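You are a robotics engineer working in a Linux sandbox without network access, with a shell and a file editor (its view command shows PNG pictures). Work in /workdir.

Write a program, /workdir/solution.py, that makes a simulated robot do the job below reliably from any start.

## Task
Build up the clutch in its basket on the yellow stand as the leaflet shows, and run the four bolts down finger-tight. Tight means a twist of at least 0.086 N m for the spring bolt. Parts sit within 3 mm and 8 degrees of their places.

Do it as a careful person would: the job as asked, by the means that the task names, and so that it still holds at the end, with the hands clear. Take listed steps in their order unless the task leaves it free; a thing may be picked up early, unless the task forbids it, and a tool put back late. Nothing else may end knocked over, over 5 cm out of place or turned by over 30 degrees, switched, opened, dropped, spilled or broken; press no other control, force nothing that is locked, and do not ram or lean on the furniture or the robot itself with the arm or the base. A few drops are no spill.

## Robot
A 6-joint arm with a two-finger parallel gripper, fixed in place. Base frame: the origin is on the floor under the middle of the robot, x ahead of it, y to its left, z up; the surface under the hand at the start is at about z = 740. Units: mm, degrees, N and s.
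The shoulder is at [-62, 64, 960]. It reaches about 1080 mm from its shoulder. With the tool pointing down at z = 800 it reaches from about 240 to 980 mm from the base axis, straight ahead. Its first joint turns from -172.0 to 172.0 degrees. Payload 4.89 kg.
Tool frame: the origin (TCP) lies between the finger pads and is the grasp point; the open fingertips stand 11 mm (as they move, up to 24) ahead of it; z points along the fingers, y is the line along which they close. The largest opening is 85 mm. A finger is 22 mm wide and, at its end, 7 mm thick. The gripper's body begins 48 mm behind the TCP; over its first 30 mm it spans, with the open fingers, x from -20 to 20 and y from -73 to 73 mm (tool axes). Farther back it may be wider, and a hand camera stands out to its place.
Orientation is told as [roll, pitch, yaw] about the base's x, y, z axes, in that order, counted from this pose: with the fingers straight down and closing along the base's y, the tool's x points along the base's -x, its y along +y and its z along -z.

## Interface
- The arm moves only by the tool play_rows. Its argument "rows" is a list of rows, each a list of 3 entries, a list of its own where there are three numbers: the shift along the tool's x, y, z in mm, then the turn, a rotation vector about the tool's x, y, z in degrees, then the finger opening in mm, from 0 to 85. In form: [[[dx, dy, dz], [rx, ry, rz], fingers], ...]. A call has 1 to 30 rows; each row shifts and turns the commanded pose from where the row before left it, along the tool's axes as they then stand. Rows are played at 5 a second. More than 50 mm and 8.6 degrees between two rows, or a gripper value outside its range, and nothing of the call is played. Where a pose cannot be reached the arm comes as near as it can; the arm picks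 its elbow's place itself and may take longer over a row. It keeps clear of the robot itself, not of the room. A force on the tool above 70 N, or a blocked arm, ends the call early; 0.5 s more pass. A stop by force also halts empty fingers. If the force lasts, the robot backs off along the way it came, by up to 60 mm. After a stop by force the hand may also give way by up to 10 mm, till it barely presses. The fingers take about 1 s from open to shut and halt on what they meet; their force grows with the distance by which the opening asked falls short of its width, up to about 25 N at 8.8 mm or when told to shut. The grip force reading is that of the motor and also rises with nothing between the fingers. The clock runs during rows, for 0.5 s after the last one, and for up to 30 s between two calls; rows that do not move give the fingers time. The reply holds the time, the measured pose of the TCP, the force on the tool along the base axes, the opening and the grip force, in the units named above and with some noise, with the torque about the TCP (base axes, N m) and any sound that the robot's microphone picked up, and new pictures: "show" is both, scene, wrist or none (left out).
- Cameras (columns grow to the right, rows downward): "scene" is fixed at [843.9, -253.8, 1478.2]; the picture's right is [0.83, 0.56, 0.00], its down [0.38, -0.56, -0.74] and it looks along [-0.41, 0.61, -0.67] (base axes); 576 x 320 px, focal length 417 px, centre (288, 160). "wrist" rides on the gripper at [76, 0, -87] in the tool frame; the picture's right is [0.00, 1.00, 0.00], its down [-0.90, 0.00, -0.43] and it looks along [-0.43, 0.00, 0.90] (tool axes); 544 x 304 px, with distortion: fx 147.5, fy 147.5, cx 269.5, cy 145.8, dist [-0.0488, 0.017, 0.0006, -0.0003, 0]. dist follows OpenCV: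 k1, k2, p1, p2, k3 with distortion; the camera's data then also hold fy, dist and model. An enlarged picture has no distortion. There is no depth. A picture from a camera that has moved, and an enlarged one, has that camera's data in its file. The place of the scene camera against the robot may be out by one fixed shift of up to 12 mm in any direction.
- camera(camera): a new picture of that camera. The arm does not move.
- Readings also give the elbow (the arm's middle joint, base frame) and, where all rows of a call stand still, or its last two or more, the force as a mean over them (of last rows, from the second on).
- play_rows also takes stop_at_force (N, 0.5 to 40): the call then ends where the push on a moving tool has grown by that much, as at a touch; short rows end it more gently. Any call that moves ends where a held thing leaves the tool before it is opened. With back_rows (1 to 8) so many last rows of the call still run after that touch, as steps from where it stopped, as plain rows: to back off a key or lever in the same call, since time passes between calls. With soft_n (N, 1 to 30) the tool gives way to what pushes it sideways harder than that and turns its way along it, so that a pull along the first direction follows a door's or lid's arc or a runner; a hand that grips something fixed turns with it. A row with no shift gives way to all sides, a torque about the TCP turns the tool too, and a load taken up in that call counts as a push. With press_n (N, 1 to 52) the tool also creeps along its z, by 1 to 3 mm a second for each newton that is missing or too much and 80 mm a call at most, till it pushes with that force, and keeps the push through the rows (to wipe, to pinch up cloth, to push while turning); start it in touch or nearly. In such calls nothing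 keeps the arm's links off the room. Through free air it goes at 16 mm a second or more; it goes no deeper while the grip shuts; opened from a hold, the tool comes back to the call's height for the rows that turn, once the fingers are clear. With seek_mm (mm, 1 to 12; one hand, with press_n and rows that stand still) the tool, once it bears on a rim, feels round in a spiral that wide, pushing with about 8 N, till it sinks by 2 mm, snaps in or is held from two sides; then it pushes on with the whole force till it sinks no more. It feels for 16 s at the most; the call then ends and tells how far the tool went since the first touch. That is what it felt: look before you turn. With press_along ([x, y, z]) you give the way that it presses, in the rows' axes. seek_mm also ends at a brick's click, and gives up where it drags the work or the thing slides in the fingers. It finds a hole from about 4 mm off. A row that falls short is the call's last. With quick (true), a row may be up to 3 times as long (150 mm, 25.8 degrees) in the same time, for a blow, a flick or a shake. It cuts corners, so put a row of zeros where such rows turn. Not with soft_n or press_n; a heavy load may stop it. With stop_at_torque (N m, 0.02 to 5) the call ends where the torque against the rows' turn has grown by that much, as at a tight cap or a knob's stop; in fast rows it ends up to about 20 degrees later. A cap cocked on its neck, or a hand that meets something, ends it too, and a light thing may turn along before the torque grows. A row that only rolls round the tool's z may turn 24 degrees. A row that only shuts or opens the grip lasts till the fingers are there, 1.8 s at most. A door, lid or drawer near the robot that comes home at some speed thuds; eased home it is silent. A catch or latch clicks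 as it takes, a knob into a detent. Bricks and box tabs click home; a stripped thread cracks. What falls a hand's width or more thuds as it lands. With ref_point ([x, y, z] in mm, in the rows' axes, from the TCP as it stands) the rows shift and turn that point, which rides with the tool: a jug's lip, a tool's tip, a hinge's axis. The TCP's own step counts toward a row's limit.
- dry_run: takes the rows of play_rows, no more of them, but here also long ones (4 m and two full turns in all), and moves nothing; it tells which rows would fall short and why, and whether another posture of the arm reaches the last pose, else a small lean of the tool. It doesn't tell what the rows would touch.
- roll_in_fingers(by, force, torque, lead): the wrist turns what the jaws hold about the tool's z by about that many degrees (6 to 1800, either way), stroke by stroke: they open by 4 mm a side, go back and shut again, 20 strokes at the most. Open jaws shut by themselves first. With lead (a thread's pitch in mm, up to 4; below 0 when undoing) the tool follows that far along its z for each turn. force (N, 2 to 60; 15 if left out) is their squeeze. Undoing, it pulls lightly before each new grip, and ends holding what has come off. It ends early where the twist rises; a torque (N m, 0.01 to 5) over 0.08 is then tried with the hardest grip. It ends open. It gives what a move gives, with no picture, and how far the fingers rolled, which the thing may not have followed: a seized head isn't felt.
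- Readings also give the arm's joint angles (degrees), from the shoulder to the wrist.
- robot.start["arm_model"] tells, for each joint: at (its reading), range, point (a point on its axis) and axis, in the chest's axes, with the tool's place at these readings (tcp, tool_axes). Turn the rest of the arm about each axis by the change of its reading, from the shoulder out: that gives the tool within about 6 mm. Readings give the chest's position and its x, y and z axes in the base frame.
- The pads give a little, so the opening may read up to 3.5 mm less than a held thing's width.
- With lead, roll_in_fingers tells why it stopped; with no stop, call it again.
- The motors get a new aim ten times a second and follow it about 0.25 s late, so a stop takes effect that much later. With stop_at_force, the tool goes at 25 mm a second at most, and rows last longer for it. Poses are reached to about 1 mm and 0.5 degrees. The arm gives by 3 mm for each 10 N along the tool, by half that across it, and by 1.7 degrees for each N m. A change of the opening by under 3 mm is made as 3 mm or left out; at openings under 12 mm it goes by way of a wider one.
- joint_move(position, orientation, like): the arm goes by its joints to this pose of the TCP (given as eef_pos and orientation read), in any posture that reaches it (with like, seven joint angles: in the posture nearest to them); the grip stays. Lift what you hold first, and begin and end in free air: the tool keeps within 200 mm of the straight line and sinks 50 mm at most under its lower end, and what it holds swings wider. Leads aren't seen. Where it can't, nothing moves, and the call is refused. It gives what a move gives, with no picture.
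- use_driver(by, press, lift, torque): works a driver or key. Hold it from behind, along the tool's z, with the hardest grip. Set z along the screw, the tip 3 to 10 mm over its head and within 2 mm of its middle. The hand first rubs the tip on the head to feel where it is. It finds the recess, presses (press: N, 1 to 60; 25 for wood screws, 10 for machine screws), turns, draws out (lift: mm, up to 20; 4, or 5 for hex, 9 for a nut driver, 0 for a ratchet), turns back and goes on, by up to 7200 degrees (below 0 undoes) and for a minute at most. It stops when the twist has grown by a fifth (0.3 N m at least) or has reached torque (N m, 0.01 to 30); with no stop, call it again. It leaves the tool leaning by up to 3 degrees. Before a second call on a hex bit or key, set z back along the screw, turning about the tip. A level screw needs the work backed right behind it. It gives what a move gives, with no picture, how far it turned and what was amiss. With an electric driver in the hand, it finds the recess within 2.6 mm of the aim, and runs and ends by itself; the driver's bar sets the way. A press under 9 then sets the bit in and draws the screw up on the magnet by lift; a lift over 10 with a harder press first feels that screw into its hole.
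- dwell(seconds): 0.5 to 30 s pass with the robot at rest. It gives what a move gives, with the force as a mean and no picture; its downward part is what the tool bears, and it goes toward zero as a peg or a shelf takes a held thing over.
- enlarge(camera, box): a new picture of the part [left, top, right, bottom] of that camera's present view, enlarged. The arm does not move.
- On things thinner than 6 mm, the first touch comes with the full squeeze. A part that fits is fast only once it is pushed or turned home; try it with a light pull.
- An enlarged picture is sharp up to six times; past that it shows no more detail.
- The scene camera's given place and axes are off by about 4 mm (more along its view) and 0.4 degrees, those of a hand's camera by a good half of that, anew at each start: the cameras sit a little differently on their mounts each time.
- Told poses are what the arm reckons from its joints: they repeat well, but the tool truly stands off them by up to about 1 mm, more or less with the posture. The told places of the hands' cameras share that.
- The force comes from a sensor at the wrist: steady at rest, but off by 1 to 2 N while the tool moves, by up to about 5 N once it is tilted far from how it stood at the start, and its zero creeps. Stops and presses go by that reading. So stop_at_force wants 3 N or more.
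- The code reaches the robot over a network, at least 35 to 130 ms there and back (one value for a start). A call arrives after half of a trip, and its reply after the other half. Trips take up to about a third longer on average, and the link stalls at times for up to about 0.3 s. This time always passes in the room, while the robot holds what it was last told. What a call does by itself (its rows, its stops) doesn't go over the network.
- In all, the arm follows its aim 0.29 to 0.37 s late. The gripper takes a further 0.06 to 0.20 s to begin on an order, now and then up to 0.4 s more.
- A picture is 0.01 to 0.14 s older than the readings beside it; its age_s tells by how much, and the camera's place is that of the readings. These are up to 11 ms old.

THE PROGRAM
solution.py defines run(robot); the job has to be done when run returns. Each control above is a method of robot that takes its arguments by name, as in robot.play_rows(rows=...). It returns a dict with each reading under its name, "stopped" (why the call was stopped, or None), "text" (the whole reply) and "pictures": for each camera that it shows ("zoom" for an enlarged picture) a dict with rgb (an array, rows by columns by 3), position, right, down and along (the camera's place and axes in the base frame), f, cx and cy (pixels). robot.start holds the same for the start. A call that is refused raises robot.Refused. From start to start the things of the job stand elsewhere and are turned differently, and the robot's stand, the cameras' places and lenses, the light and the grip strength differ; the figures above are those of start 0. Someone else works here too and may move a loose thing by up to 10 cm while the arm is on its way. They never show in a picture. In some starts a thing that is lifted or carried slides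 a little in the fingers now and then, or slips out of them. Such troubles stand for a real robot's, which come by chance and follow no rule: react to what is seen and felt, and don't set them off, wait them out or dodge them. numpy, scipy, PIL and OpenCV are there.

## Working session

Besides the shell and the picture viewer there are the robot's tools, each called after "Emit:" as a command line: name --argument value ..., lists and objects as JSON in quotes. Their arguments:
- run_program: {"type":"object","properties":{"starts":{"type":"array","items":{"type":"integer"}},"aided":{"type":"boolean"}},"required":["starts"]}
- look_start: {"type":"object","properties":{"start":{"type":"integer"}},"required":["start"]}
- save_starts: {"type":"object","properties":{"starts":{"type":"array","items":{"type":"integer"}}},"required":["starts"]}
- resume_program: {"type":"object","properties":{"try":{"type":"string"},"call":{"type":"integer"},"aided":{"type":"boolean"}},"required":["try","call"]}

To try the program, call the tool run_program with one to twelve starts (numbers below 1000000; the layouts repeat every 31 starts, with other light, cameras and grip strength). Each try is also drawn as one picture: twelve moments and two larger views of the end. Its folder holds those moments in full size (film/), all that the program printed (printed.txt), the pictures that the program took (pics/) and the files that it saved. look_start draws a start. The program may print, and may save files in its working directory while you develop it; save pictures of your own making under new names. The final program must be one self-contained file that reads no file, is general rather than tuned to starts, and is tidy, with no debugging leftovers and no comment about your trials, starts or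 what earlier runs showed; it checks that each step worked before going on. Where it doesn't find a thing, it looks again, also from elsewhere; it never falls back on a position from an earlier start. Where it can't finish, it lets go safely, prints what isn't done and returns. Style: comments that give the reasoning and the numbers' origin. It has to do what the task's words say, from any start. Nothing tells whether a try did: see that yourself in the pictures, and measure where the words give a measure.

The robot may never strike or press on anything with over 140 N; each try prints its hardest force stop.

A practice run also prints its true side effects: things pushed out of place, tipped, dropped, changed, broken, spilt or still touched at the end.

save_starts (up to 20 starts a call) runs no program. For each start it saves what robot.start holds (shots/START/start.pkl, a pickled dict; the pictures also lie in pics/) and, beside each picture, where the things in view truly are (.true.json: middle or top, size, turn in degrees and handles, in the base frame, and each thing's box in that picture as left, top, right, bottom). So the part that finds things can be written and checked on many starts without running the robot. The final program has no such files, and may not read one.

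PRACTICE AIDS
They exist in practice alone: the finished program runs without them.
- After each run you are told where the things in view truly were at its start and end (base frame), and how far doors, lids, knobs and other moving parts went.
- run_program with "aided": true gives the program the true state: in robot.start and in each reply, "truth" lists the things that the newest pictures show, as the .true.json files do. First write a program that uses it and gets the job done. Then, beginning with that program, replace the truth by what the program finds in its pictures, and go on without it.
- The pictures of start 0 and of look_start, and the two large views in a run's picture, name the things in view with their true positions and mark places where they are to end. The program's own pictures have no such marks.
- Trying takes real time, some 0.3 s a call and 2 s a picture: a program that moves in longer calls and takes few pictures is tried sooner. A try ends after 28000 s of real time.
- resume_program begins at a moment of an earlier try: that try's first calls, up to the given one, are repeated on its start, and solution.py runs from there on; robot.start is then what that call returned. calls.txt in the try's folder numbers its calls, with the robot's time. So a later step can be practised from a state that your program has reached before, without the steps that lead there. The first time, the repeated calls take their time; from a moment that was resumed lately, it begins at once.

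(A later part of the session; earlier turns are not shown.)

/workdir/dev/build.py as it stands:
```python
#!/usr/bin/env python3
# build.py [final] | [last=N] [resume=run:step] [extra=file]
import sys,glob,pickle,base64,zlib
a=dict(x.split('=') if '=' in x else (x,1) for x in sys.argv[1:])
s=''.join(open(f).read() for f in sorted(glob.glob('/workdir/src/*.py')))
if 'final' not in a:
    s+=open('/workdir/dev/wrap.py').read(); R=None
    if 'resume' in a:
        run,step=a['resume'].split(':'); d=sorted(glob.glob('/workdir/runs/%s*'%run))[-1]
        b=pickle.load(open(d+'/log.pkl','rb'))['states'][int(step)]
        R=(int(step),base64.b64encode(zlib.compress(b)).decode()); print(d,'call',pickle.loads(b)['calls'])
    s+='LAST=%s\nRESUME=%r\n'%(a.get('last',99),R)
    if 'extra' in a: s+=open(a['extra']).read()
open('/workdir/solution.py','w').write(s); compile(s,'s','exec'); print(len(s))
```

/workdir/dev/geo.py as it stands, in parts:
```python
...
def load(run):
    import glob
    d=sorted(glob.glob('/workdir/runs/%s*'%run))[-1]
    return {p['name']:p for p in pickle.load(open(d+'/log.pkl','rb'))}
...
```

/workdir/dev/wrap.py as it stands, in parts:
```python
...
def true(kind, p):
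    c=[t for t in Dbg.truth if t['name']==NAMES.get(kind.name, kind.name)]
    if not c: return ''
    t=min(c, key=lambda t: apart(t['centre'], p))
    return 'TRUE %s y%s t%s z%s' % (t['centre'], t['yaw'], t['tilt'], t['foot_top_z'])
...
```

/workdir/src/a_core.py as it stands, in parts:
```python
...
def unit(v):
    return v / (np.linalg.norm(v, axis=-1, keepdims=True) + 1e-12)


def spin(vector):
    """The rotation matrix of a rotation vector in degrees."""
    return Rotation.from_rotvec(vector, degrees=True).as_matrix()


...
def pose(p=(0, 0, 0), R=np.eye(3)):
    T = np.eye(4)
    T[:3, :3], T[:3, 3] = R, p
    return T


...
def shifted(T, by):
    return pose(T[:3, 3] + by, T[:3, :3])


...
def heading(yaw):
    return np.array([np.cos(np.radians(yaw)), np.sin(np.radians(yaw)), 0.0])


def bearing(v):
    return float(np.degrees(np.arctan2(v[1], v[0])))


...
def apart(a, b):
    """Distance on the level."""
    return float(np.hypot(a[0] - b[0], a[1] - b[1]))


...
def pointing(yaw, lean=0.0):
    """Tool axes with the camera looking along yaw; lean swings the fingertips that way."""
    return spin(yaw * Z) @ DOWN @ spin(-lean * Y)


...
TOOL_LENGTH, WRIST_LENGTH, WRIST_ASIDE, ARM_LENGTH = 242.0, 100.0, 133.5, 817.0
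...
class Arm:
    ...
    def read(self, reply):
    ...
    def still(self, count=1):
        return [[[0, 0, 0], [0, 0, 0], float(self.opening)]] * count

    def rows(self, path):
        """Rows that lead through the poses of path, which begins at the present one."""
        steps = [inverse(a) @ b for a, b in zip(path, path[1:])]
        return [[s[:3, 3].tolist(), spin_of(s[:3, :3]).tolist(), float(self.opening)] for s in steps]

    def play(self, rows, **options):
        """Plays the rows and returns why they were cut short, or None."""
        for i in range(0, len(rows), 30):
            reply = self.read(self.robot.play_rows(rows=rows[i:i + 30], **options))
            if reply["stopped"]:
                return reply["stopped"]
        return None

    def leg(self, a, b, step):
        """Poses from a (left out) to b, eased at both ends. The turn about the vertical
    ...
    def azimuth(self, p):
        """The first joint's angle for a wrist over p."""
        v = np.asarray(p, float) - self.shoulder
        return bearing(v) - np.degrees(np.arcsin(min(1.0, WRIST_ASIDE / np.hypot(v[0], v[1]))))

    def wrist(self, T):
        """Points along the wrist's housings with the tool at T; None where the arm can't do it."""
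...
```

Emit:
run_program --starts '[1]'

```text
start 1: the program ran to its end; ended at 91 s after 56 calls; force stops 0; side effects: none; picture: runs/010_start1/film.png
truly, at the start (base frame, mm): clutch basket middle [414.0, 518.0, 766.0], turned -9.0 degrees; thrust washer middle [143.0, 426.0, 758.0], turned 2.0 degrees; clutch hub middle [220.0, 353.0, 772.0], turned 2.0 degrees; friction plate middle [70.0, 349.0, 758.0], turned 2.0 degrees; steel plate middle [757.0, 365.0, 758.0], turned 0.0 degrees; friction plate middle [65.0, 498.0, 758.0], turned 2.0 degrees; steel plate middle [757.0, 515.0, 758.0], turned 0.0 degrees; friction plate middle [215.0, 503.0, 758.0], turned 2.0 degrees; pressure plate middle [607.0, 515.0, 760.0], turned 0.0 degrees; lifter pin middle [601.0, 281.0, 751.0], turned 7.0 degrees; clutch spring middle [854.0, 428.0, 748.0], turned 94.0 degrees; clutch spring middle [443.0, 319.0, 752.0], turned 24.0 degrees; clutch spring middle [400.0, 329.0, 752.0], turned 94.0 degrees; clutch spring middle [597.0, 400.0, 761.0], turned 36.0 degrees; spring bolt middle [678.0, 482.0, 759.0], turned 134.0 degrees; spring bolt middle [629.0, 352.0, 759.0], turned -35.0 degrees
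truly, at the end (base frame, mm): clutch basket middle [414.0, 518.0, 766.0], turned -9.0 degrees; thrust washer middle [143.0, 426.0, 758.0], turned 2.0 degrees; clutch hub middle [220.0, 353.0, 772.0], turned 2.0 degrees; friction plate middle [70.0, 349.0, 758.0], turned 2.0 degrees; steel plate middle [757.0, 365.0, 758.0], turned 0.0 degrees; friction plate middle [65.0, 498.0, 758.0], turned 2.0 degrees; steel plate middle [757.0, 515.0, 758.0], turned 0.0 degrees; friction plate middle [215.0, 503.0, 758.0], turned 2.0 degrees; pressure plate middle [607.0, 515.0, 760.0], turned 0.0 degrees; lifter pin middle [601.0, 281.0, 751.0], turned 7.0 degrees; clutch spring middle [854.0, 428.0, 748.0], turned 94.0 degrees; clutch spring middle [443.0, 319.0, 752.0], turned 24.0 degrees; clutch spring middle [400.0, 329.0, 752.0], turned 94.0 degrees; clutch spring middle [597.0, 400.0, 761.0], turned 36.0 degrees; spring bolt middle [678.0, 482.0, 759.0], turned 134.0 degrees; spring bolt middle [629.0, 352.0, 759.0], turned -35.0 degrees
0 13.7 move [0.3 0.1 0.1][-0.  -0.1 -0. ]
  still [0.4 0.  0.2][-0.  -0.1 -0. ]
  [ 0.3 -0.1  0.1][-0.  -0.1 -0. ]
  [-0.6  0.   0.3][ 0.2  0.4 -0. ]
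  [ 0.3 -0.2 -0.8][-0.  -0.1 -0. ]
  feel [ 0.1 -0.3 -0.1][-0.  -0.1 -0. ]
  feel [ 0.1 -0.2 -0.2][-0.  -0.1 -0. ]
  feel [ 0.1 -0.2 -0.1][-0.  -0.1 -0. ]
1 26.8 move [-0.1  0.6  0.3][-0.2 -0.1  0.2]
  still [-0.1  0.6  0.3][-0.2 -0.1  0.2]
  [ 0.2 -0.9  0.5][-0.2 -0.1  0.2]
  [ 0.   0.7 -0.4][ 0.   0.4 -0.3]
  [0.6 0.4 0.4][ 0.3 -0.3  0.2]
  feel [0.7 0.5 0.1][ 0.3 -0.3  0.2]
  feel [0.6 0.5 0.4][ 0.3 -0.3  0.2]
  feel [0.4 0.4 0.4][ 0.2 -0.2  0.2]
2 40.5 move [-0.6  0.4 -0.2][ 0.1 -0.   0. ]
  still [-0.5  0.4 -0.2][ 0.1 -0.   0. ]
  [-0.1 -0.9  0.7][ 0.1 -0.   0. ]
  [ 0.7  0.2 -0.5][-0.3  0.2  0. ]
  [-0.4  0.5  0.3][-0.  -0.4  0. ]
  feel [-0.4  0.4  0.1][-0.  -0.4  0. ]
  feel [-0.4  0.5  0.4][-0.  -0.4  0. ]
  feel [-0.5  0.3  0.8][-0.  -0.4  0. ]
3 53.5 move [ 0.   0.2 -0.2][ 0.3 -0.  -0.3]
  still [ 0.   0.2 -0.1][ 0.3 -0.  -0.3]
  [ 0.1  0.2 -0.2][-0.2  0.2  0.2]
  [0.1 0.3 0.5][ 0.3 -0.  -0.3]
  [ 0.2  0.1 -0.3][-0.4 -0.3  0.2]
  feel [ 0.  -0.  -0.1][-0.4 -0.3  0.2]
  feel [ 0.2  0.1 -0.1][-0.4 -0.3  0.2]
  feel [0.1 0.2 0. ][-0.4 -0.3  0.2]
4 67.5 move [ 0.2 -1.4 -0.2][ 0.2  0.1 -0.1]
  still [ 0.2 -1.4 -0.2][ 0.2  0.1 -0.1]
  [-0.1  0.9  0. ][ 0.2  0.1 -0.1]
  [-0.5  0.1  0.4][-0.2 -0.1 -0.1]
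  [ 0.7 -0.3  0.1][-0.3 -0.1 -0.1]
  feel [ 0.9 -0.4 -0.1][-0.3 -0.1 -0.1]
  feel [ 0.1  0.3 -0.2][-0.3 -0.1 -0.1]
  feel [0.3 0.2 0.2][-0.2 -0.1 -0.1]
5 80.8 move [ 0.7 -0.3 -0.4][0.2 0.1 0.4]
  still [ 0.7 -0.3 -0.3][0.2 0.1 0.4]
  [-0.  -0.1 -0.7][ 0.1  0.2 -0.1]
  [ 0.1 -0.1  0. ][ 0.1  0.2 -0.1]
  [-0.  -0.1 -0.1][-0.1 -0.4 -0. ]
  feel [ 0.2 -0.   0.7][-0.1 -0.4 -0.1]
  feel [ 0.1 -0.   0.8][-0.1 -0.4 -0.1]
  feel [-0.4 -0.2  0.3][-0.1 -0.4 -0.1]
6 91.0 move [ 3.4 -1.5 34.2][-3.9  6.6 -2.5]
  still [ 3.4 -1.5 34.3][-4.   6.7 -2.4]
  [ 3.4 -1.5 34.2][-4.   6.7 -2.4]
  [ 3.4 -1.5 34.2][-4.   6.7 -2.4]
  [ 3.4 -1.5 34.3][-4.   6.7 -2.4]
  feel [ 3.4 -1.6 42.6][-4.   6.7 -2.4]
  feel [ 3.4 -1.6 52.6][-4.   6.7 -2.4]
  feel [ 3.4 -1.6 62.6][-4.   6.7 -2.4]
```

```bash
cd /workdir; cat > dev/x1.py <<'E'
def run(robot):
    arm=Arm(robot); p0=arm.p; rng=np.random.default_rng(1); C=[arm.T]
    def err(g): return '%s'%((arm.p-g[:3,3]).round(1))
    def go(path,still=1,**k):
        r=arm.play(arm.rows([C[0]]+path)+arm.still(still),**k); C[0]=path[-1]
        if r: print(r)
    for k in range(16):
        mode=k%4
        g=pose(np.r_[p0[:2]+rng.uniform(-140,40,2)*[1,1],900],pointing(arm.azimuth(p0)+rng.uniform(-70,70),0 if k<12 else -45))
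        az=arm.azimuth(g[:3,3])
        def det(T):
            if mode==0: return [shifted(T,3*Z),T]
            if mode==1: return [shifted(T,3*Z+2*heading(az+90)),T]
            if mode==2: return [pose(T[:3,3]+3*Z+2*heading(az+90),spin(1.0*Z)@T[:3,:3]),T]
            if mode==3: return [T]
        a=shifted(g,30*Z); go(arm.leg(C[0],a,35)+arm.leg(a,det(g)[0],10)+[g],2); o=[err(g)]
        for i in range(3):
            go(det(shifted(C[0],g[:3,3]-arm.p))); o.append(err(g))
        go([shifted(C[0],-d*Z) for d in (3,6)],stop_at_force=4); o.append('feel '+err(shifted(g,-6*Z)))
        go([shifted(C[0],-d*Z) for d in range(4,25,4)],stop_at_force=4); o.append(err(shifted(g,-30*Z)))
        print(mode,' '.join(o))
    r=robot.play_rows(rows=[[[0,0,-40],[0,0,0],85]]*22); print(r['stopped'],r['eef_pos'],r['text'][-400:])
    r=robot.play_rows(rows=[[[0,0,10],[0,0,0],85]]*2); print(r['stopped'],r['eef_pos'])
E
python3 dev/build.py extra=dev/x1.py
```

```text
88119
```

Emit:
run_program --starts '[1]' --aided true

```text
start 1: the program crashed; ended at 77 s after 44 calls; force stops 0; side effects: none; picture: runs/011_start1/film.png
truly, at the start (base frame, mm): clutch basket middle [414.0, 518.0, 766.0], turned -9.0 degrees; thrust washer middle [143.0, 426.0, 758.0], turned 2.0 degrees; clutch hub middle [220.0, 353.0, 772.0], turned 2.0 degrees; friction plate middle [70.0, 349.0, 758.0], turned 2.0 degrees; steel plate middle [757.0, 365.0, 758.0], turned 0.0 degrees; friction plate middle [65.0, 498.0, 758.0], turned 2.0 degrees; steel plate middle [757.0, 515.0, 758.0], turned 0.0 degrees; friction plate middle [215.0, 503.0, 758.0], turned 2.0 degrees; pressure plate middle [607.0, 515.0, 760.0], turned 0.0 degrees; lifter pin middle [601.0, 281.0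, 751.0], turned 7.0 degrees; clutch spring middle [854.0, 428.0, 748.0], turned 94.0 degrees; clutch spring middle [443.0, 319.0, 752.0], turned 24.0 degrees; clutch spring middle [400.0, 329.0, 752.0], turned 94.0 degrees; clutch spring middle [597.0, 400.0, 761.0], turned 36.0 degrees; spring bolt middle [678.0, 482.0, 759.0], turned 134.0 degrees; spring bolt middle [629.0, 352.0, 759.0], turned -35.0 degrees
truly, at the end (base frame, mm): clutch basket middle [414.0, 518.0, 766.0], turned -9.0 degrees; thrust washer middle [143.0, 426.0, 758.0], turned 2.0 degrees; clutch hub middle [220.0, 353.0, 772.0], turned 2.0 degrees; friction plate middle [70.0, 349.0, 758.0], turned 2.0 degrees; steel plate middle [757.0, 365.0, 758.0], turned 0.0 degrees; friction plate middle [65.0, 498.0, 758.0], turned 2.0 degrees; steel plate middle [757.0, 515.0, 758.0], turned 0.0 degrees; friction plate middle [215.0, 503.0, 758.0], turned 2.0 degrees; pressure plate middle [607.0, 515.0, 760.0], turned 0.0 degrees; lifter pin middle [601.0, 281.0, 751.0], turned 7.0 degrees; clutch spring middle [854.0, 428.0, 748.0], turned 94.0 degrees; clutch spring middle [443.0, 319.0, 752.0], turned 24.0 degrees; clutch spring middle [400.0, 329.0, 752.0], turned 94.0 degrees; clutch spring middle [597.0, 400.0, 761.0], turned 36.0 degrees; spring bolt middle [678.0, 482.0, 759.0], turned 134.0 degrees; spring bolt middle [629.0, 352.0, 759.0], turned -35.0 degrees
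0 [0.1 0.2 0.3] [0.1 0.1 0.2] [0.1 0.  0. ] [-0.   0.  -0.1] feel [-0.1 -0.1 -0.3] [-0.  -0.2  0.1]
1 [-0.1  0.4  0. ] [-0.2  0.1  0.4] [ 0.  -0.1 -0.2] [0.8 0.3 0. ] feel [-0.5 -0.2 -0.1] [ 0.2 -0.   0.2]
2 [ 0.3  0.5 -0.1] [-0.2 -0.5  0. ] [ 0.6  0.3 -0.2] [-0.7 -0.4  0.6] feel [-0.7 -0.5  0.5] [-0.5 -0.3  0.4]
3 [ 37.  -16.   14.3] [-0.1 -0.   0.4] [ 0.1 -0.1  0.4] [ 0.2  0.1 -0.5] feel [ 0.1  0.1 -0.7] [-0.3 -0.1 -0.1]
0 [ 37.5 -15.6  14.4] [-0.6  0.1  0.4] [-0.3 -0.6  0.1] [0.  0.3 0.2] feel [ 0.2  0.4 -0.2] [ 0.1  0.4 -0.6]
1 [ 37.7 -15.   14.6] [ 0.1 -0.9  0.1] [-0.2 -0.  -0.1] [0.6 0.7 0. ] feel [ 0.1  0.3 -0.2] [ 0.5  0.2 -0.2]
2 [ 37.2 -15.6  14.7] [14.2 -5.4  8.4] [14.3 -5.5  8.4] [14.3 -5.5  8.4] feel [14.7 -5.6  8. ] [14.5 -5.6  8.2]
Traceback (most recent call last):
  File "solution.py", line 1725, in run
    go(det(shifted(C[0],g[:3,3]-arm.p))); o.append(err(g))
    ~~^^^^^^^^^^^^^^^^^^^^^^^^^^^^^^^^^^
  File "solution.py", line 1712, in go
    r=arm.play(arm.rows([C[0]]+path)+arm.still(still),**k); C[0]=path[-1]
  File "solution.py", line 143, in play
    reply = self.read(self.robot.play_rows(rows=rows[i:i + 30], **options))
                      ~~~~~~~~~~~~~~~~~~~~^^^^^^^^^^^^^^^^^^^^^^^^^^^^^^^^
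Refused: row 1 steps farther than a row can; nothing moved
```

```bash
cd /workdir; sed -n 17,22p runs/011_start1/calls.txt; python3 - <<'E'
exec(open('/workdir/dev/ld.py').read())
s=pickle.load(open('shots/1/start.pkl','rb'))
class R: start=s
arm=Arm(R); p0=arm.p; rng=np.random.default_rng(1); print(p0,arm.shoulder,arm.joints); prev=arm.T
for k in range(8):
    g=pose(np.r_[p0[:2]+rng.uniform(-140,40,2)*[1,1],900],pointing(arm.azimuth(p0)+rng.uniform(-70,70),0))
    print(k,g[:3,3],round(apart(g[:3,3],arm.shoulder)),round(arm.azimuth(g[:3,3])),round(bearing(-g[:3,0])),arm.wrist(g) is not None)
print(s['arm_model'])
E
```

```text
17 30.4 s play_rows
18 32.5 s play_rows
19 34.3 s play_rows
20 35.4 s play_rows
21 36.5 s play_rows
22 37.6 s play_rows
[ 282.1  326.7 1004.5] [ 60.   0. 960.] [ 35.9 -13.5   0.  122.3 108.8  90.   36. ]
0 [234.23 357.78 900.  ] 398 44 -14 True
1 [312.86 242.83 900.  ] 351 21 25 True
2 [291.09 260.36 900.  ] 348 26 43 True
3 [147.06 322.33 900.  ] 334 51 41 True
4 [201.45 328.62 900.  ] 358 45 8 True
5 [223.73 210.83 900.  ] 267 22 22 True
6 [178.72 233.92 900.  ] 262 32 71 True
7 [192.57 274.03 900.  ] 304 38 103 True
{'at': [35.94, -13.51, 0.0, 122.32, 108.77, 89.97, 35.99], 'range': [[-170.0, 170.0], [-95.0, 112.0], [0.0, 0.0], [2.0, 164.0], [-66.0, 273.0], [-170.0, 170.0], [-175.0, 175.0]], 'point': [[60.0, 0.0, 0.0], [-21.0, 111.7, 0.0], [-21.0, 111.7, 0.0], [-24.5, -52.6, 413.2], [276.0, 165.2, 286.8], [201.4, 268.0, 286.8], [282.3, 326.7, 186.8]], 'axis': [[0.0, 0.0, 1.0], [-0.5869, 0.8097, 0.0], [0.0, 0.0, 0.0], [-0.5869, 0.8097, 0.0], [0.5869, -0.8097, 0.0], [-0.8097, -0.5869, 0.0007], [-0.0008, 0.0, -1.0]], 'slides': [False, False, False, False, False, False, False], 'tcp': [282.2, 326.7, 44.7], 'tool_axes': [[-1.0, 0.0009, 0.0008],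 [0.0009, 1.0, 0.0], [-0.0008, 0.0, -1.0]]}
```

```bash
cd /workdir; python3 - <<'E'
s=open('dev/x1.py').read()
s=s.replace("        if r: print(r)\n","        if r: print(r)\n        if np.linalg.norm(arm.p-C[0][:3,3])>4: print('SHORT',{k:v for k,v in arm.reply.items() if k not in ('text','truth','pictures')},arm.reply['text'][:600]); C[0]=arm.T\n").replace('range(16)','range(8)')
open('dev/x1.py','w').write(s)
E
python3 dev/build.py extra=dev/x1.py
```

```text
88291
```

Emit:
run_program --starts '[1]' --aided true

```text
start 1: the program ran to its end; ended at 81 s after 50 calls; force stops 0; side effects: none; picture: runs/012_start1/film.png
truly, at the start (base frame, mm): clutch basket middle [414.0, 518.0, 766.0], turned -9.0 degrees; thrust washer middle [143.0, 426.0, 758.0], turned 2.0 degrees; clutch hub middle [220.0, 353.0, 772.0], turned 2.0 degrees; friction plate middle [70.0, 349.0, 758.0], turned 2.0 degrees; steel plate middle [757.0, 365.0, 758.0], turned 0.0 degrees; friction plate middle [65.0, 498.0, 758.0], turned 2.0 degrees; steel plate middle [757.0, 515.0, 758.0], turned 0.0 degrees; friction plate middle [215.0, 503.0, 758.0], turned 2.0 degrees; pressure plate middle [607.0, 515.0, 760.0], turned 0.0 degrees; lifter pin middle [601.0, 281.0, 751.0], turned 7.0 degrees; clutch spring middle [854.0, 428.0, 748.0], turned 94.0 degrees; clutch spring middle [443.0, 319.0, 752.0], turned 24.0 degrees; clutch spring middle [400.0, 329.0, 752.0], turned 94.0 degrees; clutch spring middle [597.0, 400.0, 761.0], turned 36.0 degrees; spring bolt middle [678.0, 482.0, 759.0], turned 134.0 degrees; spring bolt middle [629.0, 352.0, 759.0], turned -35.0 degrees
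truly, at the end (base frame, mm): clutch basket middle [414.0, 518.0, 766.0], turned -9.0 degrees; thrust washer middle [143.0, 426.0, 758.0], turned 2.0 degrees; clutch hub middle [220.0, 353.0, 772.0], turned 2.0 degrees; friction plate middle [70.0, 349.0, 758.0], turned 2.0 degrees; steel plate middle [757.0, 365.0, 758.0], turned 0.0 degrees; friction plate middle [65.0, 498.0, 758.0], turned 2.0 degrees; steel plate middle [757.0, 515.0, 758.0], turned 0.0 degrees; friction plate middle [215.0, 503.0, 758.0], turned 2.0 degrees; pressure plate middle [607.0, 515.0, 760.0], turned 0.0 degrees; lifter pin middle [601.0, 281.0, 751.0], turned 7.0 degrees; clutch spring middle [854.0, 428.0, 748.0], turned 94.0 degrees; clutch spring middle [443.0, 319.0, 752.0], turned 24.0 degrees; clutch spring middle [400.0, 329.0, 752.0], turned 94.0 degrees; clutch spring middle [597.0, 400.0, 761.0], turned 36.0 degrees; spring bolt middle [678.0, 482.0, 759.0], turned 134.0 degrees; spring bolt middle [629.0, 352.0, 759.0], turned -35.0 degrees
.0 degrees)", "joints allow a turn about the tool's z of": [200.0, -140.0], 'chest position': [0.0, -0.0, 960.0], 'chest axes': [[1.0, 0.0, 0.0], [0.0, 1.0, 0.0], [0.0, 0.0, 1.0]]} time: 74.3
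eef_pos: [193.0, 235.0, 889.0]
orientation: [-0.1, -0.1, 64.1]
wrist_force: [0.1, -0.5, -0.5]
wrist_torque: [0.07, 0.0, 0.01]
gripper_width: 85.1
grasp_force: 0.2
joint angles: [30.8, -28.3, 0.0, 149.5, 121.4, 90.0, -33.3]
elbow: [-116.8, -97.0, 1333.8]
out of reach, approached as far as the arm can: row 1 (row 1: the arm would meet the robot's body; short by 41.0 mm and 0.0 degrees)
joints allow a turn about the tool's z of: [200.0, -140.0]
chest position: [0.0, -0.0, 960.0]
chest axes: [[1.0, 0.0, 0.0], [0.0, 1.0, 0.0], [0.0, 0.0, 1.0]]
SHORT {'stopped': None, 'time': 75.2, 'eef_pos': [193.0, 235.0, 889.0], 'orientation': [-0.1, -0.1, 64.1], 'wrist_force': [0.0, -0.4, -0.4], 'wrist_torque': [0.06, -0.01, 0.01], 'gripper_width': 85.1, 'grasp_force': 0.0, 'joint angles': [30.8, -28.3, 0.0, 149.5, 121.4, 90.0, -33.3], 'elbow': [-116.8, -97.0, 1333.8], 'out of reach, approached as far as the arm can': "row 1 (row 1: the arm would meet the robot's body; short by 41.0 mm and 0.0 degrees)", "joints allow a turn about the tool's z of": [200.0, -140.0], 'chest position': [0.0, -0.0, 960.0], 'chest axes': [[1.0, 0.0, 0.0], [0.0, 1.0, 0.0], [0.0, 0.0, 1.0]]} time: 75.2
eef_pos: [193.0, 235.0, 889.0]
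orientation: [-0.1, -0.1, 64.1]
wrist_force: [0.0, -0.4, -0.4]
wrist_torque: [0.06, -0.01, 0.01]
gripper_width: 85.1
grasp_force: 0.0
joint angles: [30.8, -28.3, 0.0, 149.5, 121.4, 90.0, -33.3]
elbow: [-116.8, -97.0, 1333.8]
out of reach, approached as far as the arm can: row 1 (row 1: the arm would meet the robot's body; short by 41.0 mm and 0.0 degrees)
joints allow a turn about the tool's z of: [200.0, -140.0]
chest position: [0.0, -0.0, 960.0]
chest axes: [[1.0, 0.0, 0.0], [0.0, 1.0, 0.0], [0.0, 0.0, 1.0]]
3 [  0.4 -38.9 -10.9] [  0.4 -39.  -11. ] [  0.4 -39.  -11. ] [  0.4 -39.  -11. ] feel [  0.2 -39.2 -10.3] [  0.2 -39.2  -9.9]
None [193.1, 234.9, 889.4] 85.1
grasp_force: 0.0
joint angles: [30.8, -28.4, 0.0, 149.5, 121.4, 90.0, -33.3]
elbow: [-117.0, -97.1, 1333.9]
out of reach, approached as far as the arm can: row 1 (row 1: the arm would meet the robot's body; short by 10.0 mm and 0.0 degrees)
joints allow a turn about the tool's z of: [200.0, 0.0]
chest position: [0.0, -0.0, 960.0]
chest axes: [[1.0, 0.0, 0.0], [0.0, 1.0, 0.0], [0.0, 0.0, 1.0]]
None [193.0, 235.0, 870.1]
```

```bash
cd /workdir; grep -E "^(eef_pos|orientation|joint angles|out of reach|[0-3] \[)" runs/012_start1/printed.txt | cut -c1-170 | head -32; python3 - <<'E'
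import pickle,json,numpy as np
for s in range(20):
    st=pickle.load(open(f'shots/{s}/start.pkl','rb')); sh=np.add(st['chest position'],st['arm_model']['point'][0])
    th={}
    for f in ('scene','wrist'):
        d=json.load(open(f'shots/{s}/pics/000_{f}.true.json')); d=d['things'] if isinstance(d,dict) else d
        for t in d: th[(t['name'],tuple(t['centre']))]=np.hypot(*(np.array(t['centre'])-sh)[:2])
    o=sorted((round(r),n[0][-6:]) for n,r in th.items()); print(s,sh.round(),o[:3],o[-2:])
E
```

```text
0 [0.1 0.2 0.3] [0.1 0.1 0.2] [0.1 0.  0. ] [-0.   0.  -0.1] feel [-0.1 -0.1 -0.3] [-0.  -0.2  0.1]
1 [-0.1  0.4  0. ] [-0.2  0.1  0.4] [ 0.  -0.1 -0.2] [0.8 0.3 0. ] feel [-0.5 -0.2 -0.1] [ 0.2 -0.   0.2]
2 [ 0.3  0.5 -0.1] [-0.2 -0.5  0. ] [ 0.6  0.3 -0.2] [-0.7 -0.4  0.6] feel [-0.7 -0.5  0.5] [-0.5 -0.3  0.4]
eef_pos: [184.1, 306.3, 914.3]
orientation: [0.2, 0.0, 41.8]
joint angles: [43.9, -17.8, 0.0, 139.9, 122.0, 89.8, 2.1]
out of reach, approached as far as the arm can: row 5 (row 5: the arm would meet the robot's body; short by 10.0 mm and 0.0 degrees)
3 [ 37.  -16.   14.3] [-0.2 -0.3  0.1] [0.3 0.8 0.5] [-0.2 -0.4  0.2] feel [-0.1 -0.3 -0.1] [ 0.  -0.  -0.2]
0 [0.  0.2 0.2] [-0.1  0.1  0. ] [-0.1  0.1 -0.2] [-0.2  0.1  0. ] feel [-0.2  0.1  0.2] [-0.1 -0.1  0.3]
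1 [-0.2  0.3  0.7] [-0.2 -0.6  0.3] [-0.2  0.5 -0.5] [ 0.6 -0.   0.1] feel [ 0.7 -0.1  0.3] [ 0.4 -0.2 -0.3]
eef_pos: [192.9, 225.9, 911.3]
orientation: [-0.1, -0.1, 55.4]
joint angles: [28.8, -33.0, 0.0, 147.6, 114.8, 90.0, -26.6]
out of reach, approached as far as the arm can: row 7 (row 7: the arm would meet the robot's body; short by 11.0 mm and 7.0 degrees)
eef_pos: [193.0, 225.9, 911.2]
orientation: [-0.1, -0.1, 55.4]
joint angles: [28.8, -33.0, 0.0, 147.6, 114.8, 90.0, -26.6]
out of reach, approached as far as the arm can: row 1 (row 1: the arm would meet the robot's body; short by 20.0 mm and 1.0 degrees)
eef_pos: [193.0, 225.9, 911.2]
orientation: [-0.1, -0.1, 55.4]
joint angles: [28.8, -33.0, 0.0, 147.6, 114.8, 90.0, -26.6]
out of reach, approached as far as the arm can: row 1 (row 1: the arm would meet the robot's body; short by 20.0 mm and 1.0 degrees)
eef_pos: [193.0, 225.9, 911.2]
orientation: [-0.1, -0.1, 55.4]
joint angles: [28.8, -33.0, 0.0, 147.6, 114.8, 90.0, -26.6]
out of reach, approached as far as the arm can: row 1 (row 1: the arm would meet the robot's body; short by 20.0 mm and 1.0 degrees)
2 [14.2 -8.  11.3] [14.3 -8.  11.2] [14.3 -8.  11.2] [14.3 -8.  11.2] feel [14.5 -7.9 11.1] [14.5 -7.7 11.3]
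eef_pos: [193.0, 235.1, 889.1]
orientation: [-0.1, -0.1, 64.1]
joint angles: [30.8, -28.3, 0.0, 149.5, 121.4, 90.0, -33.3]
out of reach, approached as far as the arm can: row 3 (row 3: the arm would meet the robot's body; short by 7.0 mm and 5.0 degrees)
eef_pos: [193.0, 235.0, 889.0]
0 [ 60.  -0. 960.] [(249, ' plate'), (289, 'ch hub'), (339, 'washer')] [(746, ' plate'), (811, ' plate')]
1 [ 60.   0. 960.] [(349, ' plate'), (388, 'ch hub'), (434, 'washer')] [(867, ' plate'), (902, 'spring')]
2 [ 60.  -0. 960.] [(366, ' plate'), (394, 'ch hub'), (451, 'washer')] [(787, ' plate'), (867, ' plate')]
3 [ 60.   0. 960.] [(369, ' plate'), (406, 'ch hub'), (463, 'washer')] [(928, 'g bolt'), (969, 'spring')]
4 [ 60.   0. 960.] [(351, 'ch hub'), (441, ' plate'), (464, 'spring')] [(770, ' plate'), (879, 'spring')]
5 [ 60.  -0. 960.] [(265, ' plate'), (307, 'ch hub'), (348, 'washer')] [(775, ' plate'), (834, ' plate')]
6 [ 60.   0. 960.] [(266, ' plate'), (290, 'ch hub'), (354, 'washer')] [(746, ' plate'), (811, ' plate')]
7 [ 60.  -0. 960.] [(319, 'ch hub'), (357, ' plate'), (429, 'washer')] [(832, 'g bolt'), (1031, 'spring')]
8 [ 60.  -0. 960.] [(370, ' plate'), (411, 'ch hub'), (456, 'washer')] [(927, 'spring'), (935, ' plate')]
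9 [ 60.   0. 960.] [(245, ' plate'), (293, 'ch hub'), (336, 'washer')] [(891, 'g bolt'), (915, 'spring')]
10 [ 60.   0. 960.] [(390, 'ch hub'), (408, ' plate'), (480, 'washer')] [(860, 'spring'), (866, 'er pin')]
11 [ 60.  -0. 960.] [(356, 'ch hub'), (360, ' plate'), (446, 'washer')] [(874, ' plate'), (885, 'er pin')]
12 [ 60.   0. 960.] [(343, ' plate'), (405, 'ch hub'), (437, 'washer')] [(927, ' plate'), (942, 'spring')]
13 [ 60.   0. 960.] [(369, ' plate'), (448, 'ch hub'), (463, 'washer')] [(884, 'er pin'), (925, ' plate')]
14 [ 60.   0. 960.] [(267, ' plate'), (325, 'ch hub'), (350, 'washer')] [(811, ' plate'), (881, 'spring')]
15 [ 60.   0. 960.] [(308, ' plate'), (335, 'ch hub'), (386, 'washer')] [(797, ' plate'), (851, 'er pin')]
16 [ 60.  -0. 960.] [(422, ' plate'), (428, 'ch hub'), (512, 'washer')] [(926, 'er pin'), (949, ' plate')]
17 [ 60.  -0. 960.] [(369, ' plate'), (455, 'ch hub'), (463, 'washer')] [(844, ' plate'), (917, ' plate')]
18 [ 60.   0. 960.] [(260, 'ch hub'), (266, ' plate'), (343, 'washer')] [(731, ' plate'), (786, ' plate')]
19 [ 60.  -0. 960.] [(357, ' plate'), (384, 'ch hub'), (450, 'washer')] [(844, ' plate'), (917, ' plate')]
```

```bash
cd /workdir; cat > dev/x2.py <<'E'
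import re
def run(robot):
    arm=Arm(robot); sh=arm.shoulder
    def ray(az,z,turn,lean=0):
        a=sh*[1,1,0]+450*heading(az)+z*Z; R=pointing(az+turn,lean)
        mid=pose(sh*[1,1,0]+450*heading((az+bearing(arm.p-sh))/2)+950*Z,pointing(az))
        r=robot.dry_run(rows=arm.rows([arm.T,mid,pose(a,R),pose(a-330*heading(az),R)]))
        return r
    r=ray(60,900,0); print({k:v for k,v in r.items()})
    for turn in (0,-90,90,150):
      for z in (780,830,880,930,1000):
        o=[]
        for az in (-20,0,20,40,55,70,85,100,120):
            t=ray(az,z,turn-25)['text']; m=re.search(r'row (\d): ([^;]*); short by ([\d.]+)',t)
            o.append('%3d%s'%(120+float(m[3]),('b' if 'body' in m[2] else '?')+('' if m[1]=='3' else m[1])) if m else 'free')
        print(turn,z,' '.join(o))
E
python3 dev/build.py extra=dev/x2.py
```

```text
87557
```

Emit:
run_program --starts '[1]' --aided true

```text
start 1: the program ran to its end; ended at 11 s after 181 calls; force stops 0; side effects: none; picture: runs/013_start1/film.png
truly, at the start (base frame, mm): clutch basket middle [414.0, 518.0, 766.0], turned -9.0 degrees; thrust washer middle [143.0, 426.0, 758.0], turned 2.0 degrees; clutch hub middle [220.0, 353.0, 772.0], turned 2.0 degrees; friction plate middle [70.0, 349.0, 758.0], turned 2.0 degrees; steel plate middle [757.0, 365.0, 758.0], turned 0.0 degrees; friction plate middle [65.0, 498.0, 758.0], turned 2.0 degrees; steel plate middle [757.0, 515.0, 758.0], turned 0.0 degrees; friction plate middle [215.0, 503.0, 758.0], turned 2.0 degrees; pressure plate middle [607.0, 515.0, 760.0], turned 0.0 degrees; lifter pin middle [601.0, 281.0, 751.0], turned 7.0 degrees; clutch spring middle [854.0, 428.0, 748.0], turned 94.0 degrees; clutch spring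 middle [443.0, 319.0, 752.0], turned 24.0 degrees; clutch spring middle [400.0, 329.0, 752.0], turned 94.0 degrees; clutch spring middle [597.0, 400.0, 761.0], turned 36.0 degrees; spring bolt middle [678.0, 482.0, 759.0], turned 134.0 degrees; spring bolt middle [629.0, 352.0, 759.0], turned -35.0 degrees
truly, at the end (base frame, mm): clutch basket middle [414.0, 518.0, 766.0], turned -9.0 degrees; thrust washer middle [143.0, 426.0, 758.0], turned 2.0 degrees; clutch hub middle [220.0, 353.0, 772.0], turned 2.0 degrees; friction plate middle [70.0, 349.0, 758.0], turned 2.0 degrees; steel plate middle [757.0, 365.0, 758.0], turned 0.0 degrees; friction plate middle [65.0, 498.0, 758.0], turned 2.0 degrees; steel plate middle [757.0, 515.0, 758.0], turned 0.0 degrees; friction plate middle [215.0, 503.0, 758.0], turned 2.0 degrees; pressure plate middle [607.0, 515.0, 760.0], turned 0.0 degrees; lifter pin middle [601.0, 281.0, 751.0], turned 7.0 degrees; clutch spring middle [854.0, 428.0, 748.0], turned 94.0 degrees; clutch spring middle [443.0, 319.0, 752.0], turned 24.0 degrees; clutch spring middle [400.0, 329.0, 752.0], turned 94.0 degrees; clutch spring middle [597.0, 400.0, 761.0], turned 36.0 degrees; spring bolt middle [678.0, 482.0, 759.0], turned 134.0 degrees; spring bolt middle [629.0, 352.0, 759.0], turned -35.0 degrees
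 760.0]}, {'name': 'steel plate', 'centre': [757.0, 515.0, 758.0], 'size': [103.0, 103.0, 2.0], 'yaw': 0.0, 'tilt': 0, 'foot_top_z': [757.0, 759.0]}, {'name': 'friction plate', 'centre': [215.0, 503.0, 758.0], 'size': [119.0, 119.0, 3.0], 'yaw': 2.0, 'tilt': 0, 'foot_top_z': [757.0, 760.0]}, {'name': 'pressure plate', 'centre': [607.0, 515.0, 760.0], 'size': [104.0, 104.0, 22.0], 'yaw': 0.0, 'tilt': 0, 'foot_top_z': [749.0, 771.0]}, {'name': 'lifter pin', 'centre': [601.0, 281.0, 751.0], 'size': [16.0, 16.0, 22.0], 'yaw': 7.0, 'tilt': 0, 'foot_top_z': [740.0, 762.0]}, {'name': 'clutch spring', 'centre': [854.0, 428.0, 748.0], 'size': [17.0, 17.0, 24.0], 'yaw': 94.0, 'tilt': 90, 'foot_top_z': [737.0, 760.0]}, {'name': 'clutch spring', 'centre': [443.0, 319.0, 752.0], 'size': [17.0, 17.0, 24.0], 'yaw': 24.0, 'tilt': 0, 'foot_top_z': [740.0, 764.0]}, {'name': 'clutch spring', 'centre': [400.0, 329.0, 752.0], 'size': [17.0, 17.0, 24.0], 'yaw': 94.0, 'tilt': 0, 'foot_top_z': [740.0, 764.0]}, {'name': 'clutch spring', 'centre': [597.0, 400.0, 761.0], 'size': [17.0, 17.0, 24.0], 'yaw': 36.0, 'tilt': 0, 'foot_top_z': [749.0, 773.0]}, {'name': 'spring bolt', 'centre': [678.0, 482.0, 759.0], 'size': [19.0, 19.0, 26.0], 'yaw': 134.0, 'tilt': 109, 'foot_top_z': [742.0, 775.0]}, {'name': 'spring bolt', 'centre': [629.0, 352.0, 759.0], 'size': [19.0, 19.0, 26.0], 'yaw': -35.0, 'tilt': 109, 'foot_top_z': [742.0, 775.0]}], 'pictures': {}}
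0 780 270b 270b 270b 270b 270b 272b 272b 272b 272b
0 830 244b 244b 244b 244b 245b 260b 273b 278b 315b
0 880 225b 225b 225b 225b 225b 309b 317b 329b 372b
0 930 203b 203b 203b 203b 203b 344b 348b 368b 413b
0 1000 172b 172b 172b 172b 172b 375b 379b 401b 125b2
-90 780 270b 270b 270b 270b 270b 272b 272b 272b 272b
-90 830 244b 244b 244b 244b 245b 260b 273b 278b 315b
-90 880 210b 210b 210b 210b 210b 309b 317b 329b 372b
-90 930 211b 211b 211b 211b 211b 344b 348b 368b 413b
-90 1000 189b 189b 189b 189b 189b 375b 379b 401b 125b2
90 780 270b 270b 270b 270b 270b 272b 272b 272b 272b
90 830 244b 244b 244b 244b 245b 260b 273b 278b 315b
90 880 208b 210b 210b 210b 210b 309b 317b 329b 372b
90 930 211b 211b 211b 211b 211b 344b 348b 368b 413b
90 1000 189b 189b 189b 189b 189b 375b 379b 401b 125b2
150 780 270b 270b 270b 270b 270b 272b 272b 272b 272b
150 830 244b 244b 244b 244b 244b 260b 273b 278b 314b
150 880 198b 198b 198b 198b 198b 309b 317b 329b 372b
150 930 182b 182b 182b 182b 182b 344b 348b 368b 413b
150 1000 171? 172? 172? 172? 173? 375b 379b 401b 125b2
```

```bash
cd /workdir; python3 - <<'E'
exec(open('/workdir/dev/ld.py').read())
s=pickle.load(open('shots/1/start.pkl','rb'))
class R: start=s
arm=Arm(R); sh=arm.shoulder
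def elbow(p):
    T=pose(p,pointing(0)); c=T[:3,3]-TOOL_LENGTH*T[:3,2]; az=arm.azimuth(c); side=heading(az+90); f=c-WRIST_LENGTH*unit(np.cross(T[:3,2],side))-WRIST_ASIDE*side
    r,z=(f-sh)@heading(az),f[2]-sh[2]; d=np.hypot(r,z); a=np.arctan2(z,r)+np.arccos((425**2+d*d-392**2)/(2*425*d))
    return az,90-np.degrees(a),sh+425*np.cos(a)*heading(az)+425*np.sin(a)*Z+7*side, f
print(elbow(np.array([193,235,889.])), elbow(np.array([184.1, 306.3, 914.3])),elbow(np.array([192.9, 225.9, 911.3])))
for z,rs in ((830,(260,273,278,315)),(880,(309,317,329,372)),(930,(344,348,368,413)),(1000,(375,379,401))):
    for az,r in zip((70,85,100,120),rs):
        a,j2,e,f=elbow(sh*[1,1,0]+r*heading(az)+z*Z); print(z,az,'j1 %.0f j2 %.1f'%(a,j2),e.round(),(e+131*heading(a+90)).round())
E
```

```text
(np.float64(30.86199156401195), np.float64(-28.076878248087894), array([-115.3 ,  -96.6 , 1334.98]), array([ 175.64,   69.11, 1131.  ])) (np.float64(44.11882195951395), np.float64(-17.76464048952056), array([ -37.96,  -85.24, 1364.74]), array([ 205.25,  140.85, 1156.3 ])) (np.float64(28.90996055905375), np.float64(-32.86851247998629), array([-145.29, -105.38, 1316.97]), array([ 169.9 ,   60.69, 1153.3 ]))
830 70 j1 39 j2 -19.6 [ -55.  -84. 1360.] [-137.   17. 1360.]
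830 85 j1 56 j2 -16.2 [ -13.  -94. 1368.] [-121.  -20. 1368.]
830 100 j1 71 j2 -15.0 [  18. -102. 1370.] [-106.  -60. 1370.]
830 120 j1 95 j2 -7.5 [  58.  -56. 1381.] [ -73.  -67. 1381.]
880 70 j1 44 j2 -17.7 [ -37.  -85. 1365.] [-129.    8. 1365.]
880 85 j1 60 j2 -16.0 [  -5.  -98. 1368.] [-118.  -33. 1368.]
880 100 j1 76 j2 -13.7 [  29.  -96. 1373.] [ -98.  -64. 1373.]
880 120 j1 99 j2 -6.2 [  60.  -46. 1383.] [ -69.  -67. 1383.]
930 70 j1 47 j2 -16.8 [ -29.  -86. 1367.] [-125.    4. 1367.]
930 85 j1 62 j2 -16.1 [  -1. -101. 1368.] [-117.  -41. 1368.]
930 100 j1 79 j2 -12.6 [  35.  -89. 1375.] [ -93.  -64. 1375.]
930 120 j1 101 j2 -5.3 [  61.  -40. 1383.] [ -68.  -65. 1383.]
1000 70 j1 49 j2 -16.5 [ -24.  -87. 1367.] [-124.   -1. 1367.]
1000 85 j1 64 j2 -15.9 [   3. -102. 1369.] [-115.  -45. 1369.]
1000 100 j1 81 j2 -12.3 [  38.  -88. 1375.] [ -91.  -67. 1375.]
```

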